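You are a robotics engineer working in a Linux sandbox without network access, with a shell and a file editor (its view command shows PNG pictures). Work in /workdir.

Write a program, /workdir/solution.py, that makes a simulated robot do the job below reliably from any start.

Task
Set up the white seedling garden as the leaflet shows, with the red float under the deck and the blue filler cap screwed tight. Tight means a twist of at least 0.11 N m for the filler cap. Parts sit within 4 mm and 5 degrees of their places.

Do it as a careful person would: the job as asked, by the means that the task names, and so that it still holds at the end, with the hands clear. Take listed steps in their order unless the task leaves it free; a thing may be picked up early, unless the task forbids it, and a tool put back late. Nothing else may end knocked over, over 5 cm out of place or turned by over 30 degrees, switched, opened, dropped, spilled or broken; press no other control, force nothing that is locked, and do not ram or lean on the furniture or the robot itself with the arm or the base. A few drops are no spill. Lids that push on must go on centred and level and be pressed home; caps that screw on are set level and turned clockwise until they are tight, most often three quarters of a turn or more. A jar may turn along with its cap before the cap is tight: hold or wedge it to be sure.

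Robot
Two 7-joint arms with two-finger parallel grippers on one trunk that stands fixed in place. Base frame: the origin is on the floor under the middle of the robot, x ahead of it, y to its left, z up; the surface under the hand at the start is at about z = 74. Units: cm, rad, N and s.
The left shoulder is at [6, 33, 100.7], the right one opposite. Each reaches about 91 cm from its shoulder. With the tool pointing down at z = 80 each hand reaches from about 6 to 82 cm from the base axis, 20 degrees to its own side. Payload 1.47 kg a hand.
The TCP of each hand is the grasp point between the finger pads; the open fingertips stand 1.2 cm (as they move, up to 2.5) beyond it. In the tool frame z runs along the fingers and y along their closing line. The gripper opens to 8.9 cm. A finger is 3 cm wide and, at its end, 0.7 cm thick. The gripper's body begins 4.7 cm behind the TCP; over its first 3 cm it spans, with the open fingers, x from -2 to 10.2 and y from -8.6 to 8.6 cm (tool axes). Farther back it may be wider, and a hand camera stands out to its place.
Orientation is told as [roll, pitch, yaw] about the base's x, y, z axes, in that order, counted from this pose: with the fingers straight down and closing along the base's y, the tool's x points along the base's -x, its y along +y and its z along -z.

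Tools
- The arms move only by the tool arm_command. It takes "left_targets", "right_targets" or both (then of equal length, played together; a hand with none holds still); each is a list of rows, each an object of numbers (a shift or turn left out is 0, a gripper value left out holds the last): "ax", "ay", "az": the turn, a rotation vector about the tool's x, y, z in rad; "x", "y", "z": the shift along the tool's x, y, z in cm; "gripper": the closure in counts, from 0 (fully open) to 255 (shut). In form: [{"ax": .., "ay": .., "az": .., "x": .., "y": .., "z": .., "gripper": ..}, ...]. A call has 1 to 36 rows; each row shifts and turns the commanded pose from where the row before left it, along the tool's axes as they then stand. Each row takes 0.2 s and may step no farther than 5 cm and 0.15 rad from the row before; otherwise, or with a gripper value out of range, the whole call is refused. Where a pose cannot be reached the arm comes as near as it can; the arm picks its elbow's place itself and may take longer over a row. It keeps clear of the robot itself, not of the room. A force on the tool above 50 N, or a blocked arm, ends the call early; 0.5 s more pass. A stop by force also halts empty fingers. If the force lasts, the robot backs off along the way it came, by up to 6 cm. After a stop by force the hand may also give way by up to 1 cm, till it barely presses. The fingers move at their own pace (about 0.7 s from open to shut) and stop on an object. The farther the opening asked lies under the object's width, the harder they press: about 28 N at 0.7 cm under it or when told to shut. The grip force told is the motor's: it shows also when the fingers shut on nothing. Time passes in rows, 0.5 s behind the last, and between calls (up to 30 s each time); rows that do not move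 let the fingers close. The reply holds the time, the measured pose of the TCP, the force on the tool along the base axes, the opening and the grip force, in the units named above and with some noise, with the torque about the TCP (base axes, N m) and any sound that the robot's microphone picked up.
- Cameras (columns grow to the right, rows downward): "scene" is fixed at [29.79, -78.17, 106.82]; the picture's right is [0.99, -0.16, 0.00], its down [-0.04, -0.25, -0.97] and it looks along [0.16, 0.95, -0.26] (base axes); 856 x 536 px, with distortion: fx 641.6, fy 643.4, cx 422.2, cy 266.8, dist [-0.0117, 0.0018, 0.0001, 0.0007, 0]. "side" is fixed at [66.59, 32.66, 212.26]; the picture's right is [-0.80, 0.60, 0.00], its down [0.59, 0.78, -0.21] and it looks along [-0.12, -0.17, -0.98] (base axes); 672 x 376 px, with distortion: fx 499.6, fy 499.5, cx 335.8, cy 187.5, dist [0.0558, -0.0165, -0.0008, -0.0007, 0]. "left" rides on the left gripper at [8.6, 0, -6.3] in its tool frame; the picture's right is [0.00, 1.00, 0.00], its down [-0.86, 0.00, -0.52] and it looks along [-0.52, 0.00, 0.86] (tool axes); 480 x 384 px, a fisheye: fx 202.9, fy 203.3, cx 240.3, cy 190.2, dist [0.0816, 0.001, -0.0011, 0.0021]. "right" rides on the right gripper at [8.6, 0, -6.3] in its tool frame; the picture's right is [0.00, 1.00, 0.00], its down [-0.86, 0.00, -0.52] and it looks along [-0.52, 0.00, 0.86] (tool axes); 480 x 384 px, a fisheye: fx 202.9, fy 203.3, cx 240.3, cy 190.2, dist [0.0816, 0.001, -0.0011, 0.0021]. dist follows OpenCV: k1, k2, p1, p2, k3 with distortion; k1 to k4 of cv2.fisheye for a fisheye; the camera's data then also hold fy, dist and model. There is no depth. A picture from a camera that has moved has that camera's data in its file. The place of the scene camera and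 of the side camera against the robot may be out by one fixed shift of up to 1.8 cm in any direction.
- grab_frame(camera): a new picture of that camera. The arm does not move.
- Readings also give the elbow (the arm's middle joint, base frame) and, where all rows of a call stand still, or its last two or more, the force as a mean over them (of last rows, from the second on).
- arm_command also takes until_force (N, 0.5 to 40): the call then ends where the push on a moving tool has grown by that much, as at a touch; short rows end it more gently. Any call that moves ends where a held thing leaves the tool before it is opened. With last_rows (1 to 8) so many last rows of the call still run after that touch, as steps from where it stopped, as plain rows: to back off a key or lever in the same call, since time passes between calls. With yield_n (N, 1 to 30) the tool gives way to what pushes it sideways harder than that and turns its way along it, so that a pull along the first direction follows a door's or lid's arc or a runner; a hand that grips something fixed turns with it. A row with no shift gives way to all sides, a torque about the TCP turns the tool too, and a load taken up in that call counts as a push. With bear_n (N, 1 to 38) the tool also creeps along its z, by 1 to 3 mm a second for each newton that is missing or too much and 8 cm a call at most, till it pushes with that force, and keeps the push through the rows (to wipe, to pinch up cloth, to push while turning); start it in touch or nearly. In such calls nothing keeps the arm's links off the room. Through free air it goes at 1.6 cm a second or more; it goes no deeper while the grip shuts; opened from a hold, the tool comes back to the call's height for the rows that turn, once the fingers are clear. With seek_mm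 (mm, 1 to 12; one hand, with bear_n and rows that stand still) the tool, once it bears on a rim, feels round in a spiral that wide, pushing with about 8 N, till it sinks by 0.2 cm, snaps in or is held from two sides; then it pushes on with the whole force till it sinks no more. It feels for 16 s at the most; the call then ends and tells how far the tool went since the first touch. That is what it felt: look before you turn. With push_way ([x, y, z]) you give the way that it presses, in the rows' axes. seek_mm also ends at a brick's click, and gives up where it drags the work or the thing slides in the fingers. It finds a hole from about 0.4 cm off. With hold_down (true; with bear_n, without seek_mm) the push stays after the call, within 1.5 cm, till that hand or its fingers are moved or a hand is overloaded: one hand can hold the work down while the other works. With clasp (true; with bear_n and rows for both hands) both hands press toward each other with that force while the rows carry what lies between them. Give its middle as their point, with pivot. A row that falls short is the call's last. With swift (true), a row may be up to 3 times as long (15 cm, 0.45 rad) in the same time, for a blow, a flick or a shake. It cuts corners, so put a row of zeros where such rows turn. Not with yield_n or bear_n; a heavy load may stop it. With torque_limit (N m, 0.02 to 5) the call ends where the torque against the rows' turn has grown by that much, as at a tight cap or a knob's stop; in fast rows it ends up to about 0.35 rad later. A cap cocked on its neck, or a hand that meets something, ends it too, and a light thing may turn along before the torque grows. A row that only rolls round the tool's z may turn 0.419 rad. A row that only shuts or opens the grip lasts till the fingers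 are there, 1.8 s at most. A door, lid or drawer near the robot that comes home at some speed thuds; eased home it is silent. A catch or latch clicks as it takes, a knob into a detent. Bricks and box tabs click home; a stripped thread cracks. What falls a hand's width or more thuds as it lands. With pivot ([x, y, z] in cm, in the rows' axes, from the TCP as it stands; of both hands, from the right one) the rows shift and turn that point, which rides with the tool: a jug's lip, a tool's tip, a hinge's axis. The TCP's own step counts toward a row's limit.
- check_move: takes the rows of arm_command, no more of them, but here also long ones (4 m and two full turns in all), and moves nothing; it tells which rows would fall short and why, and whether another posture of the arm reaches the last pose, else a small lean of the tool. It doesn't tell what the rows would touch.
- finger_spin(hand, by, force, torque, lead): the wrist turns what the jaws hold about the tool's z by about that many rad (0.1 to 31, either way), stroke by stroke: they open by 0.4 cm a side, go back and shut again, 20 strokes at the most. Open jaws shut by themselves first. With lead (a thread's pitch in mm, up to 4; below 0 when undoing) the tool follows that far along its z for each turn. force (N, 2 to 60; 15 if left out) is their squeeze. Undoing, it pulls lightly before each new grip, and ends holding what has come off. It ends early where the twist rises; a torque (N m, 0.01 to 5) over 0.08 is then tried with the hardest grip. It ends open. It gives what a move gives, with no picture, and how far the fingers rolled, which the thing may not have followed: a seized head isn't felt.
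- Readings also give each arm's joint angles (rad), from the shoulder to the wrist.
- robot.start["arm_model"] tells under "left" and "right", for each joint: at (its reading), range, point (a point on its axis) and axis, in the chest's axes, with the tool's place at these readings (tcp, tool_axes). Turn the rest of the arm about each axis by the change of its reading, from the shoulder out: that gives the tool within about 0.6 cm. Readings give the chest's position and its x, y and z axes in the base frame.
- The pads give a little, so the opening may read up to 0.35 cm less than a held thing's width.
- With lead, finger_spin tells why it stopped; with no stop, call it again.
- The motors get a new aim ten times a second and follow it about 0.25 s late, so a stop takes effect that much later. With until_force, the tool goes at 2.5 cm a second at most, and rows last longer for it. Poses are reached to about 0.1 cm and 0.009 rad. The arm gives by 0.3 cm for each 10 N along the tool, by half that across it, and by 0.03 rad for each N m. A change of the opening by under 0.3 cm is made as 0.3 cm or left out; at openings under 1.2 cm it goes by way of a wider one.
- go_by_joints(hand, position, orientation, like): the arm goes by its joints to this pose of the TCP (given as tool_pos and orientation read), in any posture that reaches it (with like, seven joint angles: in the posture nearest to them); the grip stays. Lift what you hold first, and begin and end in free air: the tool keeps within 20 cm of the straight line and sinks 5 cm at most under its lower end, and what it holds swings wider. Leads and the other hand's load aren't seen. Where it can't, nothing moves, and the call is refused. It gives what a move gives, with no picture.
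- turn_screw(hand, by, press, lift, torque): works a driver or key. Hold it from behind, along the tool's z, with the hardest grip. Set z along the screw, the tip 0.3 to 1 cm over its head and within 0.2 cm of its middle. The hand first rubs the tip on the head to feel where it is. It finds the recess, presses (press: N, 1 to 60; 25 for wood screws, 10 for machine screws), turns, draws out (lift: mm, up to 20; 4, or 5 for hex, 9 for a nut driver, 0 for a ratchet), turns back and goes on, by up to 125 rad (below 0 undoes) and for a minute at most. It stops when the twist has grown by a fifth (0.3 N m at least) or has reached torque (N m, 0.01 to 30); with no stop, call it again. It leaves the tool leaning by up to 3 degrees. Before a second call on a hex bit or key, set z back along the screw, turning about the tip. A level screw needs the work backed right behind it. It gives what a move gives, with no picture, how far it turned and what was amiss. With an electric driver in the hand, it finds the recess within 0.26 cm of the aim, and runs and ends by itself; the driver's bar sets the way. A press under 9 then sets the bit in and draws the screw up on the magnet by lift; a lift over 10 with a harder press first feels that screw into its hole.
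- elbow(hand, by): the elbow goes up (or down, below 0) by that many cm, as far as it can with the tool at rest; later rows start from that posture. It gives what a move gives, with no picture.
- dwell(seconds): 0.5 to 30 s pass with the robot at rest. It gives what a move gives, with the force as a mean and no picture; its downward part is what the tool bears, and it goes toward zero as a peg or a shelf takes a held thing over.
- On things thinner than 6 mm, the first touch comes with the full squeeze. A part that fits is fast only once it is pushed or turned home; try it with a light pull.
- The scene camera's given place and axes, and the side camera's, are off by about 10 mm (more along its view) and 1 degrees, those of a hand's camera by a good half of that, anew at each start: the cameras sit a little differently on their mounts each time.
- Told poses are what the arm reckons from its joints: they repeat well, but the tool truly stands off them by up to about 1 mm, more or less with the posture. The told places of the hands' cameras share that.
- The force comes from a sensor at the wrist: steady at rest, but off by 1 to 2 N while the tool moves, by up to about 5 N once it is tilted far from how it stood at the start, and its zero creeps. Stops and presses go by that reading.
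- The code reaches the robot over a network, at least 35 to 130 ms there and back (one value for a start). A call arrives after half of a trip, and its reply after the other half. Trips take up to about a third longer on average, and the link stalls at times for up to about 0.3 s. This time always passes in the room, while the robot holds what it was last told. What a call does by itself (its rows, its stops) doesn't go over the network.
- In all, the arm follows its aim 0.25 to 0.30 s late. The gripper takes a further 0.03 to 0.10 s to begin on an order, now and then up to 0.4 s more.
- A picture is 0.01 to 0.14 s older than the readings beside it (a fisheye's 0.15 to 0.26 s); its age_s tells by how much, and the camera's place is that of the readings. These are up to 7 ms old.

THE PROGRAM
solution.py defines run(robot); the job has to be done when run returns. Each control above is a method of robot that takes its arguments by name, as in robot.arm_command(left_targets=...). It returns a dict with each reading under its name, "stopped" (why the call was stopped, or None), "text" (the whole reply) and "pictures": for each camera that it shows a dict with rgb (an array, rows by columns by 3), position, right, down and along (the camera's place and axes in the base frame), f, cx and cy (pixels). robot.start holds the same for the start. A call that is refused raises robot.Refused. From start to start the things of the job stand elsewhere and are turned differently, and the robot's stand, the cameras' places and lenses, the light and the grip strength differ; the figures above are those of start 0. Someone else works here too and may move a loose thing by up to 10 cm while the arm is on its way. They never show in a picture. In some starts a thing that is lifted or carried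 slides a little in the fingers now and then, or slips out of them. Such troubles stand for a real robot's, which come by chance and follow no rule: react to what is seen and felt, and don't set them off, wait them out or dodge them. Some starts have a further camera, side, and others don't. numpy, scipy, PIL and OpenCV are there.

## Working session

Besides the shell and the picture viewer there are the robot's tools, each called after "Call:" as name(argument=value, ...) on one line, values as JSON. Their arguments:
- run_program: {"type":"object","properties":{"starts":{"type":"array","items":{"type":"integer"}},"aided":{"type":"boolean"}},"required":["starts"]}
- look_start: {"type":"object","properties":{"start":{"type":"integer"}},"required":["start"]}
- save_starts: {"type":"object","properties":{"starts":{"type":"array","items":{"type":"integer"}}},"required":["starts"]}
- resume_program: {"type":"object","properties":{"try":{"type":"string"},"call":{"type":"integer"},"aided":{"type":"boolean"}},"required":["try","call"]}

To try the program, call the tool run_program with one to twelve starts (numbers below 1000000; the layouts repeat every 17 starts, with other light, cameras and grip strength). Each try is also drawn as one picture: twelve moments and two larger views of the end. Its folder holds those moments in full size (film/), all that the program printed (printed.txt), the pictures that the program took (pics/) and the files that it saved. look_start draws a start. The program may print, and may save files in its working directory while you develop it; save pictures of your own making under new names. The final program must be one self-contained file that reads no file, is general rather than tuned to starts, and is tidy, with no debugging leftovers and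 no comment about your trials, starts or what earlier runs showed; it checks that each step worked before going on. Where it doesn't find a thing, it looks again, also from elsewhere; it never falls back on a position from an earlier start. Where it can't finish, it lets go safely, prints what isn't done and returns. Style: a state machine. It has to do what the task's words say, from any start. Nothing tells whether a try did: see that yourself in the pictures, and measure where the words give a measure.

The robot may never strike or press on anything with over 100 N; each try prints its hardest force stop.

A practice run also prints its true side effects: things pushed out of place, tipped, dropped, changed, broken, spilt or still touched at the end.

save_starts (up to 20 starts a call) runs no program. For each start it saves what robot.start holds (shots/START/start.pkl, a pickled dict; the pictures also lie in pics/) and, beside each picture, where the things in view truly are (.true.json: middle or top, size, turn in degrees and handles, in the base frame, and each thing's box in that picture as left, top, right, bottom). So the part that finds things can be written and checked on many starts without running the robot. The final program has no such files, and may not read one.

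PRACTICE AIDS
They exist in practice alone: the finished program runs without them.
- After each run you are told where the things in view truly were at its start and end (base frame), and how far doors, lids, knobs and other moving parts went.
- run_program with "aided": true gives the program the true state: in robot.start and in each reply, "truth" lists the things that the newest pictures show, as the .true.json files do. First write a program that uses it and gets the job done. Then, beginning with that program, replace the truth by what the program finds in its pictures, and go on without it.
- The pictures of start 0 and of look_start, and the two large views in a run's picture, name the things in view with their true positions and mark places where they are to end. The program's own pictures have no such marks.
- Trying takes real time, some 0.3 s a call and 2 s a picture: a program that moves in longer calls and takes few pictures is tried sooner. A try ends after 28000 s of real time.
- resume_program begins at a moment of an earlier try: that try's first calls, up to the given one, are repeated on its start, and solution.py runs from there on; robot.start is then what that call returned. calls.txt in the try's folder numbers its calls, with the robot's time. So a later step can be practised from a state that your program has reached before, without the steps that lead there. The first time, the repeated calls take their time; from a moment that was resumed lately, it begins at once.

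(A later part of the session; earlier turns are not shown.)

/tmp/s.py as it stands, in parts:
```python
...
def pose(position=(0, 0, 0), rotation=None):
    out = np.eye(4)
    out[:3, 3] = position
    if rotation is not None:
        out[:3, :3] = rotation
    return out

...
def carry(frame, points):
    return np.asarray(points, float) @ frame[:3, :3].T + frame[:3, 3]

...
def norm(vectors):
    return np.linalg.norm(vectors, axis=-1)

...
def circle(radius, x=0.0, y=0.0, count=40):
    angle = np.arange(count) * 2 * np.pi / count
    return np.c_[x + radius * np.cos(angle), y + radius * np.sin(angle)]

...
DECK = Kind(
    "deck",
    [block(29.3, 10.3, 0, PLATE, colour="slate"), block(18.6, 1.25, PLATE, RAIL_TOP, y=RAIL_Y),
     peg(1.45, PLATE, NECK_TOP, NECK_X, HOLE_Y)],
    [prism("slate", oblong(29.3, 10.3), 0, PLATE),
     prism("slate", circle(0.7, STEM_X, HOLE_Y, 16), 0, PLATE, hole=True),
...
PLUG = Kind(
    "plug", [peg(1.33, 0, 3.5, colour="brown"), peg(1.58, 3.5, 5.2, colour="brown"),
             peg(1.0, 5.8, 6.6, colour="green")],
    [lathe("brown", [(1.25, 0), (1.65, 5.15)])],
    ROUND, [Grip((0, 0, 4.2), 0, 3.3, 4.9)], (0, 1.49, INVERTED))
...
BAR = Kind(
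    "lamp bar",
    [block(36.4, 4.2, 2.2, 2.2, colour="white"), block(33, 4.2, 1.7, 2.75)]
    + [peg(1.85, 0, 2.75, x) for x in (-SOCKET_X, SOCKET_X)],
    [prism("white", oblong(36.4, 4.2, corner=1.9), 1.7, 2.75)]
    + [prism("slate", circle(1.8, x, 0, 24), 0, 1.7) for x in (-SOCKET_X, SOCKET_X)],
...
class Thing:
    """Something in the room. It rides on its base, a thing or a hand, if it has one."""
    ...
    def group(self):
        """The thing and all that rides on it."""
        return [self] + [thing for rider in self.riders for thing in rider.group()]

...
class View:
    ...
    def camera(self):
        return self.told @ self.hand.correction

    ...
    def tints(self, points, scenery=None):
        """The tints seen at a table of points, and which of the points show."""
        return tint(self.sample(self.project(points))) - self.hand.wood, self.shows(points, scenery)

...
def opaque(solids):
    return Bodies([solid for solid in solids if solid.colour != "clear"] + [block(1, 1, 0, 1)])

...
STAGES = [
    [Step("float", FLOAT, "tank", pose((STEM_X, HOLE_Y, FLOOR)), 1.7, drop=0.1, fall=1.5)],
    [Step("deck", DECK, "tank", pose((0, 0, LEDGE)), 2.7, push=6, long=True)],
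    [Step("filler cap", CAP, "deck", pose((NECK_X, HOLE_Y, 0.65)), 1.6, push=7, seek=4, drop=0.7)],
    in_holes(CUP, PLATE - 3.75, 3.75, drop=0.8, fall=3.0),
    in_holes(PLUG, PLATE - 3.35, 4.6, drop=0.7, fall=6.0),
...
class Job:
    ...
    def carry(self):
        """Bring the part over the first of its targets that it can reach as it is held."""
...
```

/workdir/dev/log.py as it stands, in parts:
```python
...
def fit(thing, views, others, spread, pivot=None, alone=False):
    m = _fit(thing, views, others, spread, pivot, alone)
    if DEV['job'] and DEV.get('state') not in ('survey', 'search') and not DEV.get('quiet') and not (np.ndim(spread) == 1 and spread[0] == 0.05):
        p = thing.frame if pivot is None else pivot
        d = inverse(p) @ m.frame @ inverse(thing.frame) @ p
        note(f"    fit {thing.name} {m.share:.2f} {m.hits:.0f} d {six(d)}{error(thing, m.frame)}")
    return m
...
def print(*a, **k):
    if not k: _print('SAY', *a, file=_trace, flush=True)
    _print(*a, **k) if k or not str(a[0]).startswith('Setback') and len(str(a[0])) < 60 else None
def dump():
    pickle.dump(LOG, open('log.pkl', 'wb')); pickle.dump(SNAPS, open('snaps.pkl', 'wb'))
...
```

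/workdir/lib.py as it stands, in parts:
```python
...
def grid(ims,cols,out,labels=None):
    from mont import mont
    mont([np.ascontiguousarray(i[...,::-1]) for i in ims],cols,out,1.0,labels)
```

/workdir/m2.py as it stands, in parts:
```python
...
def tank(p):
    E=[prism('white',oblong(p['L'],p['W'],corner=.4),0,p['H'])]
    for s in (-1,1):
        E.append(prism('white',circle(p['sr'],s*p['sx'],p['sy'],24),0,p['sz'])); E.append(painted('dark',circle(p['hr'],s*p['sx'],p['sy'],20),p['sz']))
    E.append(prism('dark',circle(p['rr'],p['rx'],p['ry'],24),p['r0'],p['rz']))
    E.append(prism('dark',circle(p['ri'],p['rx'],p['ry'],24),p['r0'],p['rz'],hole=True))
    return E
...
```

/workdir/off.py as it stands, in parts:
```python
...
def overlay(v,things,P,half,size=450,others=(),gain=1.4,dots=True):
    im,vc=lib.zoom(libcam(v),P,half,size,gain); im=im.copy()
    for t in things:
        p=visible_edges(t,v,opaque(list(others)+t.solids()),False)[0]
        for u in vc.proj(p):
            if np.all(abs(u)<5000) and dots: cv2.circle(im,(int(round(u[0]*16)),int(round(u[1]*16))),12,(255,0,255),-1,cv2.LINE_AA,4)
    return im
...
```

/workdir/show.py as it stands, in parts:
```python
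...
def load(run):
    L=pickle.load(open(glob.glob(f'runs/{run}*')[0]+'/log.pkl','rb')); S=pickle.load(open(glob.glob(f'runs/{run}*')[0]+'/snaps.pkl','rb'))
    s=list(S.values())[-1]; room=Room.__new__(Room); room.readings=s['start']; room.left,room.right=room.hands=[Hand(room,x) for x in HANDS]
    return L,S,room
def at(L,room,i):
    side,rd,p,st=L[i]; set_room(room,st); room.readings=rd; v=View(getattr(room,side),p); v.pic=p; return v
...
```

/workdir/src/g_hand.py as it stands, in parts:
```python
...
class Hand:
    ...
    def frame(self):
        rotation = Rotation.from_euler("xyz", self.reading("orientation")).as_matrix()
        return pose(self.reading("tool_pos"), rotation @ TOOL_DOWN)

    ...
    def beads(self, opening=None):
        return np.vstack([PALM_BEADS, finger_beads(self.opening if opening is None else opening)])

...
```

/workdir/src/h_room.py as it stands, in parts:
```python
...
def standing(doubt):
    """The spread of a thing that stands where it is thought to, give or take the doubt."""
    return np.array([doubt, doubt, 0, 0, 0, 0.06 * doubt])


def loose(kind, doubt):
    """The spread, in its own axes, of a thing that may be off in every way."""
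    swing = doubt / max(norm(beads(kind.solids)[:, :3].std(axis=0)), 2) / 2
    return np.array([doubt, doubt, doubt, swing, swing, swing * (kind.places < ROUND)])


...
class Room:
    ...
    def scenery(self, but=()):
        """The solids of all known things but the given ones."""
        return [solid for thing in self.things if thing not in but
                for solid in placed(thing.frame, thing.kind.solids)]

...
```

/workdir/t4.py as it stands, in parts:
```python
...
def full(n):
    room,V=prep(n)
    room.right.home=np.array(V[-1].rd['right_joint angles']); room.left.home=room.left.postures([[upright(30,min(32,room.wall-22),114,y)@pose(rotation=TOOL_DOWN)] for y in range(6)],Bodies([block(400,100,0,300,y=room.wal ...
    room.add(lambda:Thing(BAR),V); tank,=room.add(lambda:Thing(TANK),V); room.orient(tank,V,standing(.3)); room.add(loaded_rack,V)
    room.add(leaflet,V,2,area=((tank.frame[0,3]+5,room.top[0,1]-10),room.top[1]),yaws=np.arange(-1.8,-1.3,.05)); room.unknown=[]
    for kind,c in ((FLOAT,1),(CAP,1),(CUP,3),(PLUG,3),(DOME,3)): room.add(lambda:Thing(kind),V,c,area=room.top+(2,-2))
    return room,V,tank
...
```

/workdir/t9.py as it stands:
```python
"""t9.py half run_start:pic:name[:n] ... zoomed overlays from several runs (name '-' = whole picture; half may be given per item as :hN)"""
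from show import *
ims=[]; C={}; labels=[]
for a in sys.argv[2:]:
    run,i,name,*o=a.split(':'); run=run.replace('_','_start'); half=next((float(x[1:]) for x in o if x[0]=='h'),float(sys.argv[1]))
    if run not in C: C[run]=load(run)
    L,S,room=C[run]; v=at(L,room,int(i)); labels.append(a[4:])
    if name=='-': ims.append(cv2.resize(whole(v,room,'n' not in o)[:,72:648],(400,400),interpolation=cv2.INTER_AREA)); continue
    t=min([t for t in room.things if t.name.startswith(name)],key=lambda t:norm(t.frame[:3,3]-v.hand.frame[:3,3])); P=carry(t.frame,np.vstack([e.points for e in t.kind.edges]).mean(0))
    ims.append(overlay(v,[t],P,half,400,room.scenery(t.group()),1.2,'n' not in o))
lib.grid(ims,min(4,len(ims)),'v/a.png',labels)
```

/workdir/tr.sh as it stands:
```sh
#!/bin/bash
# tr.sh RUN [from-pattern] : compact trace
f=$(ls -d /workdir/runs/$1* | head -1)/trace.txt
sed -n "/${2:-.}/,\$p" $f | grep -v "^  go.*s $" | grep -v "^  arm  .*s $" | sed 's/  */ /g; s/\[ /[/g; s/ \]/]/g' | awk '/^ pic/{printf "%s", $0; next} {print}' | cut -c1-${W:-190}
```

Call:
run_program(starts=[73,74,75,76,77,78], aided=true)

```text
start 73: the program ran to its end; ended at 1181 s after 778 calls; force stops 0; side effects: none; picture: runs/026_start73/film.png
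truly, at the start (base frame, cm): garden tank middle [66.8, -1.6, 77.5], turned -86.0 degrees; level float middle [45.9, -18.6, 78.1], turned 153.0 degrees; garden deck middle [43.9, 0.1, 75.1], turned -89.0 degrees; net cup middle [42.3, 26.0, 76.5], turned -83.0 degrees; seedling plug middle [58.1, 44.4, 76.6], turned 26.0 degrees; clear dome middle [56.0, 30.9, 76.3], turned -2.0 degrees; kale marker middle [57.3, -28.2, 77.5], turned -82.0 degrees; net cup middle [52.2, 21.6, 76.5], turned -67.0 degrees; seedling plug middle [41.7, 37.8, 76.6], turned -113.0 degrees; clear dome middle [66.4, 38.6, 76.3], turned 50.0 degrees; basil marker middle [62.2, -27.5, 77.5], turned -82.0 degrees; net cup middle [70.2, 22.8, 76.5], turned 50.0 degrees; seedling plug middle [44.4, 51.2, 76.6], turned 32.0 degrees; clear dome middle [84.5, 36.1, 76.3], turned -87.0 degrees; chard marker middle [52.3, -28.9, 77.5], turned -82.0 degrees; lamp post middle [68.4, -23.9, 83.5], turned -82.0 degrees
truly, at the end (base frame, cm): garden tank middle [66.9, -1.5, 77.5], turned -86.0 degrees; level float middle [67.3, 10.7, 78.7], turned -172.0 degrees; garden deck middle [66.9, -1.5, 81.1], turned -86.0 degrees; net cup middle [68.6, -8.2, 79.2], turned -9.0 degrees; seedling plug middle [67.6, 5.2, 79.7], turned 2.0 degrees; clear dome middle [67.6, 5.2, 83.1], turned -27.0 degrees; kale marker middle [62.7, 5.0, 83.0], turned 94.0 degrees; net cup middle [68.2, -1.5, 79.2], turned -66.0 degrees; seedling plug middle [68.2, -1.6, 79.7], turned -76.0 degrees; clear dome middle [68.1, -1.5, 83.1], turned 83.0 degrees; basil marker middle [63.2, -1.8, 83.0], turned -86.0 degrees; net cup middle [67.6, 5.3, 79.2], turned 48.0 degrees; seedling plug middle [68.6, -8.3, 79.7], turned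 -110.0 degrees; clear dome middle [68.6, -8.2, 83.1], turned -129.0 degrees; chard marker middle [63.6, -8.6, 83.0], turned -86.0 degrees; lamp post middle [68.0, -17.7, 85.5], turned -71.0 degrees
No hand has a way to take the dome.
Not done: dome in the middle

start 74: the program ran to its end; ended at 1709 s after 1042 calls; force stops 0; side effects: none; picture: runs/026_start74/film.png
truly, at the start (base frame, cm): garden tank middle [73.2, 4.8, 77.5], turned -90.0 degrees; level float middle [45.2, -14.5, 78.1], turned -16.0 degrees; garden deck middle [50.7, 5.2, 75.1], turned -83.0 degrees; net cup middle [49.5, 33.4, 76.5], turned -163.0 degrees; seedling plug middle [52.9, 56.2, 76.6], turned -163.0 degrees; clear dome middle [65.2, 38.3, 76.3], turned -80.0 degrees; kale marker middle [59.3, -20.3, 77.5], turned -92.0 degrees; net cup middle [84.1, 43.4, 76.5], turned -158.0 degrees; seedling plug middle [73.4, 36.9, 76.6], turned -158.0 degrees; clear dome middle [53.3, 24.9, 76.3], turned 7.0 degrees; basil marker middle [64.3, -20.5, 77.5], turned -92.0 degrees; net cup middle [74.3, 27.5, 76.5], turned 96.0 degrees; seedling plug middle [64.8, 31.2, 76.6], turned -88.0 degrees; clear dome middle [54.6, 46.1, 76.3], turned 119.0 degrees; chard marker middle [54.3, -20.2, 77.5], turned -92.0 degrees; lamp post middle [71.0, -18.0, 83.5], turned -92.0 degrees
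truly, at the end (base frame, cm): garden tank middle [73.0, 4.8, 77.5], turned -92.0 degrees; level float middle [74.5, 17.0, 78.7], turned -62.0 degrees; garden deck middle [73.0, 4.9, 81.1], turned -92.0 degrees; net cup middle [74.2, 4.8, 79.2], turned 86.0 degrees; seedling plug middle [74.1, -1.9, 79.7], turned 107.0 degrees; clear dome middle [74.2, 4.8, 83.1], turned -96.0 degrees; kale marker middle [69.4, 11.8, 83.0], turned -92.0 degrees; net cup middle [74.0, -1.8, 79.2], turned 171.0 degrees; seedling plug middle [74.2, 4.7, 79.7], turned -128.0 degrees; clear dome middle [74.4, 11.6, 83.1], turned -10.0 degrees; basil marker middle [69.2, 5.1, 83.0], turned -92.0 degrees; net cup middle [74.4, 11.6, 79.2], turned 80.0 degrees; seedling plug middle [74.4, 11.5, 79.7], turned 2.0 degrees; clear dome middle [73.9, -1.8, 83.1], turned 177.0 degrees; chard marker middle [69.0, -1.8, 83.0], turned -92.0 degrees; lamp post middle [72.5, -11.4, 85.5], turned -47.0 degrees
Not done: lamp bar

start 75: the program ran to its end; ended at 1035 s after 748 calls; force stops 0; side effects: none; picture: runs/026_start75/film.png
truly, at the start (base frame, cm): garden tank middle [51.8, -9.8, 77.5], turned -86.0 degrees; level float middle [32.2, -36.8, 78.1], turned -26.0 degrees; garden deck middle [28.8, -13.9, 75.1], turned -89.0 degrees; net cup middle [23.2, 21.9, 76.5], turned -30.0 degrees; seedling plug middle [24.2, 7.1, 76.6], turned 22.0 degrees; clear dome middle [32.6, 12.7, 76.3], turned 173.0 degrees; kale marker middle [44.6, -37.8, 77.5], turned -84.0 degrees; net cup middle [47.0, 16.5, 76.5], turned -113.0 degrees; seedling plug middle [76.5, 18.6, 76.6], turned 75.0 degrees; clear dome middle [36.1, 24.0, 76.3], turned 157.0 degrees; basil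 marker middle [49.6, -37.3, 77.5], turned -84.0 degrees; net cup middle [52.5, 27.4, 76.5], turned 123.0 degrees; seedling plug middle [67.9, 28.3, 76.6], turned 134.0 degrees; clear dome middle [57.6, 35.9, 76.3], turned 8.0 degrees; chard marker middle [39.7, -38.3, 77.5], turned -84.0 degrees; lamp post middle [55.9, -33.9, 83.5], turned -84.0 degrees
truly, at the end (base frame, cm): garden tank middle [51.6, -9.9, 77.5], turned -87.0 degrees; level float middle [52.3, 2.4, 78.7], turned -38.0 degrees; garden deck middle [51.6, -9.9, 81.1], turned -87.0 degrees; net cup middle [53.0, -16.6, 79.2], turned 49.0 degrees; seedling plug middle [52.6, -3.1, 79.7], turned 21.0 degrees; clear dome middle [52.5, -3.1, 83.1], turned 161.0 degrees; kale marker middle [47.5, -3.3, 83.0], turned 93.0 degrees; net cup middle [52.5, -3.0, 79.2], turned -138.0 degrees; seedling plug middle [52.9, -9.9, 79.7], turned 49.0 degrees; clear dome middle [52.9, -9.8, 83.1], turned 114.0 degrees; basil marker middle [47.8, -10.1, 83.0], turned -87.0 degrees; net cup middle [52.9, -9.8, 79.2], turned 78.0 degrees; seedling plug middle [53.1, -16.6, 79.7], turned 90.0 degrees; clear dome middle [53.0, -16.6, 83.1], turned -18.0 degrees; chard marker middle [48.2, -16.9, 83.0], turned -87.0 degrees; lamp post middle [52.4, -26.2, 85.5], turned -73.0 degrees
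The garden is set up.

start 76: the program ran to its end; ended at 1432 s after 941 calls; force stops 0; side effects: none; picture: runs/026_start76/film.png
truly, at the start (base frame, cm): garden tank middle [64.6, -6.9, 77.5], turned -91.0 degrees; level float middle [46.4, -31.0, 78.1], turned 65.0 degrees; garden deck middle [42.3, -5.5, 75.1], turned -90.0 degrees; net cup middle [46.4, 18.4, 76.5], turned 6.0 degrees; seedling plug middle [45.0, 25.2, 76.6], turned 8.0 degrees; clear dome middle [42.7, 36.8, 76.3], turned -149.0 degrees; kale marker middle [57.0, -34.5, 77.5], turned -89.0 degrees; net cup middle [62.3, 21.5, 76.5], turned -140.0 degrees; seedling plug middle [39.1, 26.4, 76.6], turned -36.0 degrees; clear dome middle [78.3, 28.5, 76.3], turned 18.0 degrees; basil marker middle [62.0, -34.4, 77.5], turned -89.0 degrees; net cup middle [51.5, 42.6, 76.5], turned -88.0 degrees; seedling plug middle [58.0, 34.1, 76.6], turned 71.0 degrees; clear dome middle [84.3, 37.8, 76.3], turned -96.0 degrees; chard marker middle [52.0, -34.5, 77.5], turned -89.0 degrees; lamp post middle [68.5, -31.5, 83.5], turned -89.0 degrees
truly, at the end (base frame, cm): garden tank middle [64.6, -6.9, 77.5], turned -90.0 degrees; level float middle [65.8, 5.3, 78.7], turned 49.0 degrees; garden deck middle [64.7, -6.8, 81.1], turned -90.0 degrees; net cup middle [65.9, -6.9, 79.2], turned 8.0 degrees; seedling plug middle [65.9, -0.1, 79.7], turned -5.0 degrees; clear dome middle [65.8, -13.7, 83.1], turned -120.0 degrees; kale marker middle [61.0, -0.1, 83.0], turned 89.0 degrees; net cup middle [66.0, -0.1, 79.2], turned -153.0 degrees; seedling plug middle [65.9, -6.9, 79.7], turned 27.0 degrees; clear dome middle [66.0, -0.1, 83.1], turned -6.0 degrees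; basil marker middle [60.9, -6.8, 83.0], turned -90.0 degrees; net cup middle [65.8, -13.6, 79.2], turned 120.0 degrees; seedling plug middle [65.9, -13.7, 79.7], turned 150.0 degrees; clear dome middle [65.9, -6.9, 83.1], turned -142.0 degrees; chard marker middle [60.9, -13.7, 83.0], turned -90.0 degrees; lamp post middle [64.5, -23.2, 85.5], turned -75.0 degrees
Not done: lamp bar

start 77: the program ran to its end; ended at 1320 s after 872 calls; force stops 0; side effects: none; picture: runs/026_start77/film.png
truly, at the start (base frame, cm): garden tank middle [56.8, -7.5, 77.5], turned -93.0 degrees; level float middle [30.8, -29.3, 78.1], turned 46.0 degrees; garden deck middle [34.5, -10.0, 75.1], turned -90.0 degrees; net cup middle [28.7, 16.0, 76.5], turned -47.0 degrees; seedling plug middle [32.5, 23.6, 76.6], turned -145.0 degrees; clear dome middle [47.9, 22.6, 76.3], turned -111.0 degrees; kale marker middle [49.0, -37.7, 77.5], turned -90.0 degrees; net cup middle [45.5, 14.0, 76.5], turned -90.0 degrees; seedling plug middle [37.1, 14.1, 76.6], turned -168.0 degrees; clear dome middle [47.8, 39.3, 76.3], turned -32.0 degrees; basil marker middle [54.0, -37.8, 77.5], turned -90.0 degrees; net cup middle [73.6, 33.3, 76.5], turned -16.0 degrees; seedling plug middle [55.4, 36.3, 76.6], turned -73.0 degrees; clear dome middle [58.0, 17.2, 76.3], turned 90.0 degrees; chard marker middle [44.0, -37.7, 77.5], turned -90.0 degrees; lamp post middle [60.6, -35.1, 83.5], turned -90.0 degrees
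truly, at the end (base frame, cm): garden tank middle [56.9, -7.5, 77.5], turned -93.0 degrees; level float middle [58.7, 4.6, 78.7], turned 9.0 degrees; garden deck middle [56.9, -7.5, 81.1], turned -93.0 degrees; net cup middle [58.2, -7.6, 79.2], turned -127.0 degrees; seedling plug middle [58.2, -7.7, 79.7], turned 176.0 degrees; clear dome middle [58.1, -7.7, 83.1], turned -165.0 degrees; kale marker middle [53.5, -0.5, 83.0], turned 88.0 degrees; net cup middle [58.5, -0.7, 79.2], turned -92.0 degrees; seedling plug middle [58.5, -0.7, 79.7], turned -158.0 degrees; clear dome middle [57.8, -14.4, 83.1], turned 160.0 degrees; basil marker middle [53.1, -7.4, 83.0], turned -93.0 degrees; net cup middle [57.8, -14.4, 79.2], turned -140.0 degrees; seedling plug middle [57.8, -14.4, 79.7], turned -135.0 degrees; clear dome middle [58.7, -0.7, 83.1], turned 87.0 degrees; chard marker middle [52.8, -14.1, 83.0], turned -93.0 degrees; lamp post middle [56.1, -23.8, 85.5], turned -78.0 degrees
No hand has a way to take the dome.
Not done: dome at the float's end

start 78: the program ran to its end; ended at 1243 s after 835 calls; force stops 0; side effects: none; picture: runs/026_start78/film.png
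truly, at the start (base frame, cm): garden tank middle [63.3, -11.2, 77.5], turned -84.0 degrees; level float middle [39.1, -40.2, 78.1], turned 135.0 degrees; garden deck middle [38.7, -7.1, 75.1], turned -89.0 degrees; net cup middle [35.3, 16.5, 76.5], turned 53.0 degrees; seedling plug middle [44.0, 14.4, 76.6], turned -88.0 degrees; clear dome middle [39.0, 36.0, 76.3], turned 127.0 degrees; kale marker middle [52.9, -38.5, 77.5], turned -80.0 degrees; net cup middle [49.1, 26.0, 76.5], turned -172.0 degrees; seedling plug middle [50.0, 33.7, 76.6], turned -68.0 degrees; clear dome middle [75.5, 34.4, 76.3], turned -46.0 degrees; basil marker middle [57.8, -37.6, 77.5], turned -80.0 degrees; net cup middle [58.0, 16.6, 76.5], turned 5.0 degrees; seedling plug middle [67.5, 21.0, 76.6], turned -15.0 degrees; clear dome middle [62.5, 28.3, 76.3], turned 39.0 degrees; chard marker middle [47.9, -39.4, 77.5], turned -80.0 degrees; lamp post middle [63.8, -33.8, 83.5], turned -80.0 degrees
truly, at the end (base frame, cm): garden tank middle [63.3, -11.2, 77.5], turned -84.0 degrees; level float middle [63.3, 1.0, 78.7], turned -145.0 degrees; garden deck middle [63.3, -11.1, 81.1], turned -84.0 degrees; net cup middle [64.6, -11.0, 79.2], turned -36.0 degrees; seedling plug middle [64.7, -11.1, 79.7], turned 1.0 degrees; clear dome middle [65.1, -17.8, 83.1], turned 1.0 degrees; kale marker middle [58.8, -4.7, 83.0], turned 95.0 degrees; net cup middle [65.2, -17.8, 79.2], turned 92.0 degrees; seedling plug middle [65.2, -18.0, 79.7], turned 151.0 degrees; clear dome middle [64.6, -11.0, 83.1], turned -160.0 degrees; basil marker middle [59.6, -11.5, 83.0], turned -84.0 degrees; net cup middle [63.9, -4.1, 79.2], turned -5.0 degrees; seedling plug middle [63.9, -4.2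, 79.7], turned -52.0 degrees; clear dome middle [63.8, -4.1, 83.1], turned 2.0 degrees; chard marker middle [60.3, -18.3, 83.0], turned -84.0 degrees; lamp post middle [64.9, -27.4, 85.5], turned -69.0 degrees
The garden is set up.
```

```bash
cd /workdir; ./sum.py 026 | cut -c1-150
```

```text
== 026_start73
  338 CHEC p67 plug cap left tilt 0.30: DOUBT plug 1
  445 CHEC p89 dome cap left tilt 0.38: DOUBT dome 1
  717 AIM p145 lamp bar right tilt 0.15: SAY Setback: the lamp bar seems to have slid in the fingers
  720 EXAMINE lamp bar right tilt 0.15
  747 CHEC p154 lamp bar right tilt 0.15: DOUBT dome 3
  747 CHEC p154 lamp bar right tilt 0.15: SAY Setback: the dome isn't in its seat
  757 SEAR p159 lamp bar right tilt 0.15: PIN dome True [67.84 -1.16 82.65] lean 0.00 e [0. 0.1 -0.4]
  777 CHOO p159 lamp bar right tilt 0.15: SAY No hand has a way to take the dome.
  777 FINI p159 lamp bar right tilt 0.15: SAY Not done: dome in the middle
== 026_start74
  269 CHEC p47 net cup cap left tilt 0.38: DOUBT net cup 1
  312 GRAS p57 net cup float left tilt 0.15: SAY Setback: the net cup isn't where it was
  317 SEAR p63 net cup float left tilt 0.15: PIN net cup True [81.59 28.95 77.08] lean 0.00 e [-0.1 0. 0.]
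  352 AIM p67 net cup float left tilt 0.30: SAY Setback: the net cup seems to have slid in the fingers
  355 EXAMINE net cup float left tilt 0.30
  448 CHEC p88 plug middle left tilt 0.30: DOUBT plug 1
  purple marker right tilt 0.30: 3 tries
  740 AIM p146 post float right tilt 0.78: SAY Setback: the post seems to have slid in the fingers
  743 EXAMINE post float right tilt 0.78
  764 CHEC p152 post float right tilt 0.78: DOUBT post 1
  822 DRAW lamp bar left tilt 0.00 DRAW
  822 DRAW p166 lamp bar left tilt 0.00 DRAW: SAY Setback: the fingers didn't come down on the lamp bar
  826 SEAR p172 lamp bar left tilt 0.00 DRAW: PIN lamp bar True [61.78 8.98 75.8] lean 0.00
  858 DRAW lamp bar left tilt 0.00 DRAW
  858 DRAW p176 lamp bar left tilt 0.00 DRAW: SAY Setback: the fingers didn't come down on the lamp bar
  862 SEAR p182 lamp bar left tilt 0.00 DRAW: PIN lamp bar True [61.86 8.97 75.8] lean 0.00
  894 DRAW lamp bar left tilt 0.00 DRAW
  894 DRAW p186 lamp bar left tilt 0.00 DRAW: SAY Setback: the fingers didn't come down on the lamp bar
  898 SEAR p192 lamp bar left tilt 0.00 DRAW: PIN lamp bar True [61.83 8.96 75.8] lean 0.00
  930 DRAW lamp bar left tilt 0.00 DRAW
  930 DRAW p196 lamp bar left tilt 0.00 DRAW: SAY Setback: the fingers didn't come down on the lamp bar
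  934 SEAR p202 lamp bar left tilt 0.00 DRAW: PIN lamp bar True [61.81 8.98 75.8] lean 0.00
  966 DRAW lamp bar left tilt 0.00 DRAW
  966 DRAW p206 lamp bar left tilt 0.00 DRAW: SAY Setback: the fingers didn't come down on the lamp bar
  970 SEAR p212 lamp bar left tilt 0.00 DRAW: PIN lamp bar True [62.1 8.94 75.8] lean 0.00
  1002 DRAW lamp bar left tilt 0.00 DRAW
  1002 DRAW p216 lamp bar left tilt 0.00 DRAW: SAY Setback: the fingers didn't come down on the lamp bar
  1006 SEAR p222 lamp bar left tilt 0.00 DRAW: PIN lamp bar True [62.64 8.91 75.8] lean 0.00
  1038 DRAW lamp bar left tilt 0.00 DRAW
  1038 DRAW p226 lamp bar left tilt 0.00 DRAW: SAY Setback: the fingers didn't come down on the lamp bar
  1040 FINI p226 lamp bar left tilt 0.00 DRAW: SAY Not done: lamp bar
== 026_start75
  679 APPR p137 lamp bar right tilt 0.00: SAY Setback: there is no way to the lamp bar
  685 SEAR p143 lamp bar right tilt 0.00: PIN lamp bar True [39.91 -10.08 75.8] lean 0.00
  747 FINI p153 lamp bar right tilt 0.15: SAY The garden is set up.
== 026_start76
  342 CHEC p67 plug cap left tilt 0.30: DOUBT plug 1
  546 AIM p107 green marker right tilt 0.00: SAY Setback: the green marker seems to have slid in the fingers
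  549 EXAMINE green marker right tilt 0.00
  693 AIM p138 post cap right tilt 0.00: SAY Setback: the post seems to have slid in the fingers
  696 EXAMINE post cap right tilt 0.00
  738 DRAW lamp bar right tilt 0.00 DRAW
  738 DRAW p149 lamp bar right tilt 0.00 DRAW: SAY Setback: the fingers didn't come down on the lamp bar
  742 SEAR p155 lamp bar right tilt 0.00 DRAW: PIN lamp bar True [54.17 -1.99 75.8] lean 0.00
  771 DRAW lamp bar right tilt 0.00 DRAW
  771 DRAW p158 lamp bar right tilt 0.00 DRAW: SAY Setback: the fingers didn't come down on the lamp bar
  775 SEAR p164 lamp bar right tilt 0.00 DRAW: PIN lamp bar True [54.48 -1.98 75.8] lean 0.00
  804 DRAW lamp bar right tilt 0.00 DRAW
  804 DRAW p167 lamp bar right tilt 0.00 DRAW: SAY Setback: the fingers didn't come down on the lamp bar
  808 SEAR p173 lamp bar right tilt 0.00 DRAW: PIN lamp bar True [54.75 -1.97 75.8] lean 0.00
  837 DRAW lamp bar right tilt 0.00 DRAW
  837 DRAW p176 lamp bar right tilt 0.00 DRAW: SAY Setback: the fingers didn't come down on the lamp bar
  841 SEAR p182 lamp bar right tilt 0.00 DRAW: PIN lamp bar True [54.49 -1.97 75.8] lean 0.00
  870 DRAW lamp bar right tilt 0.00 DRAW
  870 DRAW p185 lamp bar right tilt 0.00 DRAW: SAY Setback: the fingers didn't come down on the lamp bar
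  874 SEAR p191 lamp bar right tilt 0.00 DRAW: PIN lamp bar True [55.03 -1.96 75.8] lean 0.00
  904 DRAW lamp bar left tilt 0.00 DRAW
  904 DRAW p194 lamp bar left tilt 0.00 DRAW: SAY Setback: the fingers didn't come down on the lamp bar
  908 SEAR p200 lamp bar left tilt 0.00 DRAW: PIN lamp bar True [54.97 -1.91 75.8] lean 0.00
  937 DRAW lamp bar left tilt 0.00 DRAW
  937 DRAW p203 lamp bar left tilt 0.00 DRAW: SAY Setback: the fingers didn't come down on the lamp bar
  939 FINI p203 lamp bar left tilt 0.00 DRAW: SAY Not done: lamp bar
== 026_start77
  220 GRAS p43 net cup cap left tilt 0.15: SAY Setback: the net cup isn't where it was
  225 SEAR p49 net cup cap left tilt 0.15: PIN net cup True [73.95 42. 77.08] lean 0.00 e [-0. -0.1 0.]
  505 CHEC p101 dome middle left tilt 0.00: DOUBT dome 1
  604 AIM p121 purple marker right tilt 0.00: fit purple marker 0.52 20 d [0.1 -0. 0.08 0. 1.02 0.] e [0.3 -0. 0.4]
  604 AIM p121 purple marker right tilt 0.00: SAY Setback: the purple marker seems to have slid in the fingers
  607 EXAMINE purple marker right tilt 0.00
  607 EXAM p125 purple marker right tilt 0.00: fit purple marker 0.51 92 d [-0.05 0.04 0.05 -0.07 -0.28 -0.02] e [0. -0.1 0.4]
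  776 CHEC p160 lamp bar right tilt 0.00: DOUBT dome 3
  776 CHEC p160 lamp bar right tilt 0.00: SAY Setback: the dome isn't in its seat
  786 SEAR p167 lamp bar right tilt 0.00: PIN dome True [58.79 -0.86 83.18] lean 1.57 e [-0.2 -0.1 -0.2]
  786 SEAR p170 lamp bar right tilt 0.00: PIN dome False [71.18 -60.93 76.35] lean 3.14
  786 SEAR p175 lamp bar right tilt 0.00: PIN dome True [58.86 -0.6 83.18] lean 1.57 e [-0.1 0.1 -0.2]
  786 SEAR p178 lamp bar right tilt 0.00: PIN dome False [71.71 -61.14 76.35] lean 3.14
  786 SEAR p183 lamp bar right tilt 0.00: PIN dome True [57.83 -0.19 82.94] lean 0.12 e [-0.6 0.3 -0.1]
  870 CHOO p183 lamp bar right tilt 0.00: SAY No hand has a way to take the dome.
  870 FINI p183 lamp bar right tilt 0.00: SAY Not done: dome at the float's end
== 026_start78
  132 GRAS p35 filler cap right tilt 0.00: SAY Setback: the cap isn't where it was
  137 SEAR p41 filler cap right tilt 0.00: PIN cap True [34.27 -22.74 74.89] lean 0.00
  270 CHEC p55 net cup cap left tilt 0.38: DOUBT net cup 1
  307 CHEC p63 net cup middle left tilt 0.30: DOUBT net cup 1
  381 CHEC p79 plug cap left tilt 0.38: DOUBT plug 1
  418 CHEC p87 plug middle left tilt 0.15: DOUBT plug 1
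  441 CARR p92 plug float left tilt 0.00: SAY Setback: the left arm was stopped, or lost its load, on its way
  442 RECO p92 plug float left tilt 0.00: ! [('heard', 'thud')]
  444 SEAR p98 plug float left tilt 0.00: PIN plug True [66.2 12.45 77.77] lean 0.00 e [-0.1 -0.1 0.]
  805 CHEC p170 lamp bar right tilt 0.00: DOUBT lamp bar 3
  805 CHEC p170 lamp bar right tilt 0.00: SAY Setback: the lamp bar isn't in its seat
  815 SEAR p176 lamp bar right tilt 0.00: PIN lamp bar True [63.24 -11.02 94.15] lean 0.02
  834 FINI p176 lamp bar right tilt 0.00: SAY The garden is set up.
```

```bash
cd /workdir && W=120 ./tr.sh 026_start73 '^\[747\]' | grep -B3 "DOUBT" | head; W=120 ./tr.sh 026_start77 '^\[776\]' | head -18;  W=120 ./tr.sh 026_start78 '^\[805\]' | grep -B3 -m1 "DOUBT"; python3 t9.py 9 026_73:152:-:n 026_73:153:-:n 026_73:154:-:n 026_77:158:-:n 026_77:159:- 026_77:160:- 026_78:169:- 026_78:170:-
```

```text
 fit dome 0.68 56 d [0. -0.07 0.03 6.77 -2.85 -0.] e [-0.1 0.2 0.1]
 fit dome 0.48 44 d [-0.01 -0. -0.02 -0.06 -0.03 0.] e [0.1 0.3 -0.]
 fit dome 0.62 49 d [-0.08 -0.24 -0.24 -3.55 -3.74 0.] e [-0.2 0.3 -0.2]
 DOUBT dome 3
[776] CHECK t=1119
 pic 158 fit tank 0.79 268 d [0.02 0. 0. 0. 0. -0.02] e [0.1 -0.1 0.]
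 pic 159 pic 160 fit tank 0.60 824 d [0.02 0.07 0. 0. 0. -0.11] e [0.1 -0.1 0.]
 fit dome 0.72 108 d [0.06 0.08 0.01 0.51 -0.09 -0.] e [0.1 -0.1 0.]
 fit dome 0.74 113 d [0.13 0.11 -0.03 2.07 -0.59 -0.] e [0.2 -0.2 -0.]
 fit dome 0.72 106 d [0.11 0.07 -0.03 0.23 -0.14 -0.] e [0.2 -0. -0.]
 fit dome 0.73 101 d [0.17 0.13 -0.09 1.68 0.58 -0.] e [0.2 -0.1 -0.1]
 fit dome 0.60 79 d [-0.03 0.01 -0.04 -0.09 0.08 -0.] e [-0.1 -0.1 -0.]
 fit dome 0.72 96 d [-0.21 0.28 -0.19 3.52 3.1 0.] e [0.2 0. -0.2]
 DOUBT dome 3
 fit green marker 0.67 45 d [-0. -0.04 0.01 -0.12 0.1 0.] e [0.1 -0.1 0.]
 fit green marker 0.69 43 d [0.07 -0.07 -0.08 -0.79 0.23 0.07] e [0.2 -0.2 -0.1]
 fit purple marker 0.66 45 d [-0.04 -0.07 0.01 0.15 0.03 -0.07] e [0.1 -0. 0.]
 fit purple marker 0.69 66 d [-0.42 0.21 0.66 -1.7 -3.17 1.73] e [-0.3 0.3 0.7]
 fit yellow marker 0.64 42 d [0.02 0. 0.02 0.08 0.08 0.13] e [0.1 -0.1 0.]
 fit yellow marker 0.69 43 d [0.03 -0.01 0. 1.26 0.77 0.61] e [0.1 -0.1 0.]
 fit post 0.70 41 d [-0.06 -0.01 -0. 0.02 -0.09 0.]
 fit post 0.76 43 d [-0.09 0.4 0. 0.43 -1.42 0.]
 fit post 0.85 73 d [-0.18 -0.12 0. -0.4 0.37 0.] e [-0.2 0.2 0.]
 fit lamp bar 0.38 210 d [-0.1 -0.03 0.08 -0.02 -0.08 -0.05]
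 fit lamp bar 0.38 211 d [-0.11 -0.03 0.08 -0.43 -0.12 -0.1]
 DOUBT lamp bar 3
```

View /workdir/v/a.png

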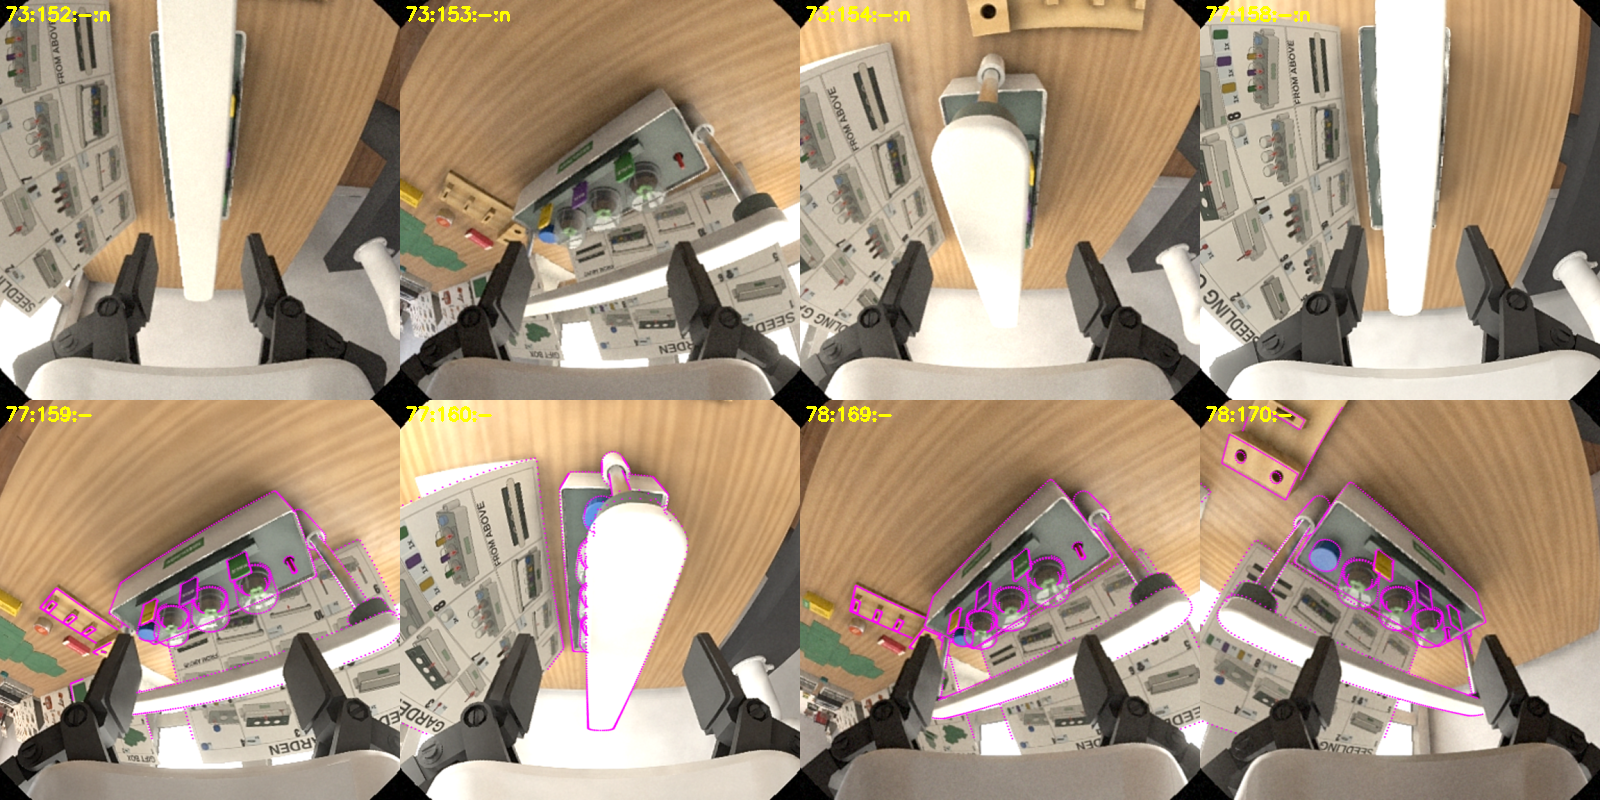

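```bash
cd /workdir && cat shapefit.py | head -40; cat > w5.py <<'E'
from show import *
ims=[]
for run,i,x in (('026_start78',169,-16),('026_start78',170,16),('026_start77',159,-16),('026_start77',160,16)):
    L,S,room=load(run); v=at(L,room,i); b=[t for t in room.things if t.kind is BAR][0]; P=min([carry(b.frame,(s*14,0,1.7)) for s in (1,-1)],key=lambda p:norm(p-v.camera[:3,3]))
    for d in (False,True): ims.append(overlay(v,[b],P,6,400,room.scenery([b]),1.0,d))
lib.grid(ims,4,'v/a.png')
T=L[-1][2]['truth']; T=T['things'] if isinstance(T,dict) else T; print([t for t in T if 'plug' in t['name']][:1])
E
python3 w5.py
```

```text
"""optimise a kind's profile on logged views"""
from show import *
from scipy.optimize import minimize
def score(kind,cases,detail=False):
    tot=[]
    for v,frame,others in cases:
        t=Thing(kind,frame); p,*r=visible_edges(t,v,opaque(others+t.solids()),True)
        if len(p)<5: continue
        n,pl,su=v.edge_profiles(p,*r,4); tot.append((su*np.exp(-.5*(pl/.8)**2)).max(1).mean())
    return np.round(tot,2) if detail else np.mean(tot)
class Frozen(View):
    camera=None
def freeze(v):
    c=v.camera; v.__class__=Frozen; v.camera=c; return v
def optimise(mk,x0,cases,groups,step=.1):
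    """groups: index of the free xy offset for each case"""
    x0=np.array(x0,float); n=len(x0); G=max(groups)+1
    def f(x,detail=False):
        return -score(mk(x[:n]),[(v,pose((*x[n+2*g:n+2*g+2],0))@fr,o) for (v,fr,o),g in zip(cases,groups)],detail)+(0 if detail else .15*np.sum((x[:n]-x0)**2)+.2*np.sum(x[n:]**2))
    x=np.r_[x0,np.zeros(2*G)]; print('before',-f(x,True)); best=f(x)
    for s in (step,step,step/2,step/2,step/4):
        for k in list(range(n,len(x)))+list(range(n)):
            for d in (s,-s):
                while True:
                    y=x.copy(); y[k]+=d; e=f(y)
                    if e<best: x,best=y,e
                    else: break
    print('after',-f(x,True),x[:n],x[n:]); return x
def near(room,v,name):
    return min((t for t in room.things if t.name.startswith(name)),key=lambda t:norm(t.frame[:3,3]-v.hand.frame[:3,3]))
[{'name': 'seedling plug', 'centre': [58.2, -7.7, 79.7], 'size': [3.3, 3.3, 5.2], 'yaw': 176.0, 'tilt': 0, 'foot_top_z': [77.1, 82.3]}]
```

View /workdir/v/a.png

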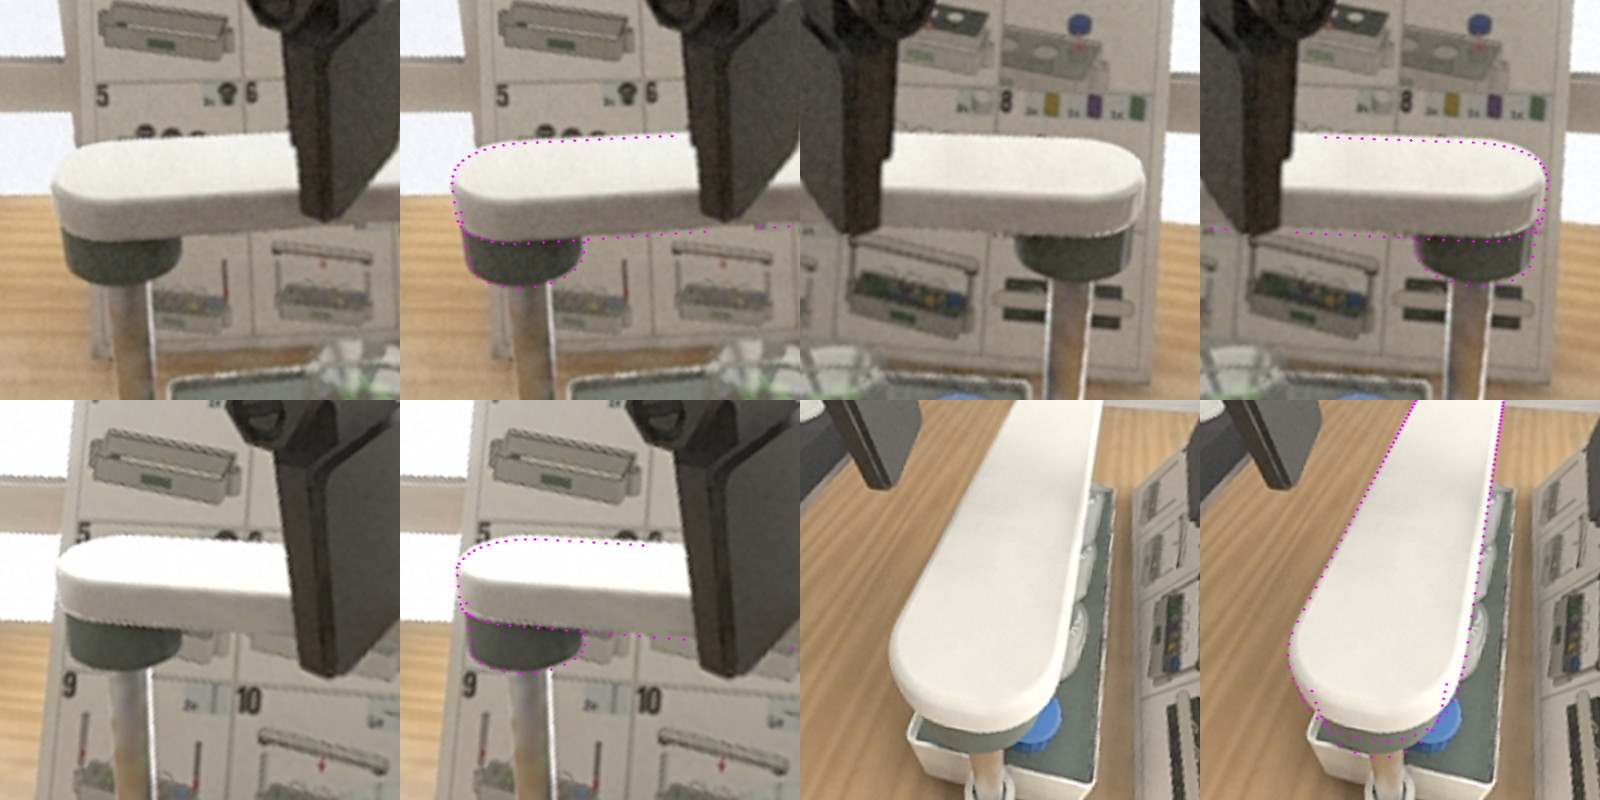

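```bash
cd /workdir && cat > w6.py <<'E'
from show import *
import re
rows=[]
for run in sys.argv[2:]:
    L,S,room=load(run); groups=[]; state=''
    for l in open(glob.glob(f'runs/{run}*')[0]+'/trace.txt'):
        m=re.match(r'\[(\d+)\] (\w+)',l)
        if m: state=m[2]; groups+=[[]]*(state=='CHECK')
        elif l.startswith('  pic') and state=='CHECK': groups[-1]=groups[-1]+[int(l.split()[1])]
    for g in groups:
        if g[-1]+1>=len(L): continue
        for sub_ in ([g[:1],g] if len(g)>1 else [g]):
            V=[at(L,room,i) for i in sub_]; tank=room.tank; m=fit(tank,V,room.scenery(tank.group()),standing(.1),pose(tank.middle)); tank.frame=m.frame
            bases={'tank':tank,'deck':next((t for t in tank.riders if t.kind is DECK),None)}
            steps=[s for st in STAGES for s in st if bases[s.base]]
            there={s.name:next((t for t in bases[s.base].riders if t.kind is s.kind and norm((t.local-s.seat)[:3,3])<.3),None) for s in steps}
            last=max(i for i,st in enumerate(STAGES) if any(there.get(s.name) for s in st))
            for i,st in enumerate(STAGES):
                for s in st:
                    if s.name not in there or not (i==last or i==last+1 and len(sub_)>1 or last==8 and i>4 and len(sub_)>1): continue
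                    p=there[s.name] or Thing(s.kind,bases[s.base].frame@s.seat); o=room.scenery(p.group()); pv=pose(p.middle,p.frame[:3,:3])
                    a,b=(fit(p,V,o,loose(p.kind,d),pv,alone=True) for d in (.06,.5)); B=beads(p.kind.solids)[:,:3]
                    rows.append((run,sub_,s.kind.name.split()[-1],bool(there[s.name]),a.share,b.share,a.count,norm(carry(b.frame,B)-carry(p.frame,B)).max(),b.hits-a.hits,b.weight-a.weight))
pickle.dump(rows,open(sys.argv[1],'wb'))
E
export OMP_NUM_THREADS=1; (python3 w6.py /tmp/a.pkl 026_start73 026_start74 026_start75 & python3 w6.py /tmp/b.pkl 026_start76 026_start77 026_start78; wait)
cat > w7.py <<'E'
import pickle,numpy as np
np.set_printoptions(precision=2,suppress=True,linewidth=170)
R=pickle.load(open('/tmp/a.pkl','rb'))+pickle.load(open('/tmp/b.pkl','rb'))
for k in dict.fromkeys(r[2] for r in R):
  for multi in (0,1):
    o=f'{k:7}{"multi" if multi else "one  "}'
    for t in (True,False):
        r=np.array([x[4:] for x in R if x[2]==k and x[3]==t and (len(x[1])>1)==multi and x[6]>20])
        if len(r)==0: continue
        if t: far=r[r[:,3]>.6]; o+=f" n{len(r)} share {np.percentile(r[:,0],[0,10,50])} far gains {np.sort(far[:,1]-far[:,0])[-3:]}"
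        else: o+=f" | absent n{len(r)} {np.percentile(r[:,0],[50,90,100])}"
    print(o)
E
python3 w7.py
```

```text
float  one   n6 share [0.84 0.84 0.89] far gains [0.04]
float  multi n6 share [0.85 0.85 0.88] far gains []
deck   one   n6 share [0.59 0.63 0.72] far gains []
deck   multi n6 share [0.71 0.76 0.82] far gains [] | absent n6 [0.08 0.14 0.15]
cap    one   n6 share [0.82 0.82 0.85] far gains []
cap    multi n6 share [0.87 0.88 0.9 ] far gains [] | absent n6 [0.06 0.14 0.15]
cup    one   n36 share [0.55 0.56 0.62] far gains [0.13 0.13 0.15] | absent n15 [0.01 0.05 0.05]
cup    multi n22 share [0.59 0.61 0.68] far gains [] | absent n23 [0.05 0.12 0.13]
plug   one   n31 share [0.39 0.47 0.55] far gains [0.17 0.19 0.22]
plug   multi n25 share [0.54 0.6  0.67] far gains [0.08] | absent n35 [0.45 0.56 0.62]
dome   one   n36 share [0.54 0.63 0.7 ] far gains [0.01 0.06 0.17] | absent n16 [0.   0.22 0.48]
dome   multi n30 share [0.47 0.59 0.67] far gains [] | absent n36 [0.   0.11 0.26]
marker one   n36 share [0.71 0.75 0.81] far gains [0.05] | absent n18 [0.07 0.21 0.23]
marker multi n27 share [0.55 0.63 0.78] far gains [0.03 0.03] | absent n24 [0.09 0.14 0.17]
post   one   n15 share [0.58 0.59 0.69] far gains [0.07 0.09 0.11] | absent n4 [0.33 0.46 0.49]
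post   multi n19 share [0.67 0.7  0.75] far gains [0.04 0.14] | absent n13 [0.23 0.38 0.38]
bar    one   n3 share [0.72 0.72 0.73] far gains []
bar    multi n3 share [0.38 0.39 0.4 ] far gains [] | absent n7 [0.09 0.12 0.13]
```

```bash
cd /workdir && cat > w8.py <<'E'
from show import *
rows=[]
for run in sys.argv[1:]:
    L,S,room=load(run)
    for i in range(17,len(L),3):
        v=at(L,room,i); T=L[i][2]['truth']; T=T['things'] if isinstance(T,dict) else T
        for p in [t for t in room.things if t.kind is PLUG]:
            if not any('plug' in t['name'] and norm(carry(p.frame,(0,0,2.6))-t['centre'])<.3 for t in T) or norm(p.middle-v.camera[:3,3])>45: continue
            o=[]
            for r,z in ((.6,5.6),(.6,5.9),(.6,6.2),(.6,6.5),(.9,5.9),(.9,6.2),(.9,6.5)):
                P=carry(p.frame,np.c_[circle(r,count=12),np.full(12,z)]); t,s=v.tints(P[None],opaque(room.scenery([p])))
                o.append(np.mean((t[0,:,1]-t[0,:,0]>.35)) if s.all() else np.nan)
            if not np.isnan(o).any(): rows.append(o)
print(len(rows)); print(np.percentile(rows,[0,2,10,50],0))
E
python3 w8.py 026_start73 026_start74 026_start77 026_start78
```

```text
248
[[0.   0.   0.   0.   0.   0.   0.  ]
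 [0.   0.   0.   0.   0.   0.   0.  ]
 [0.   0.17 0.25 0.25 0.08 0.08 0.08]
 [0.58 0.75 0.83 0.75 0.5  0.58 0.5 ]]
```

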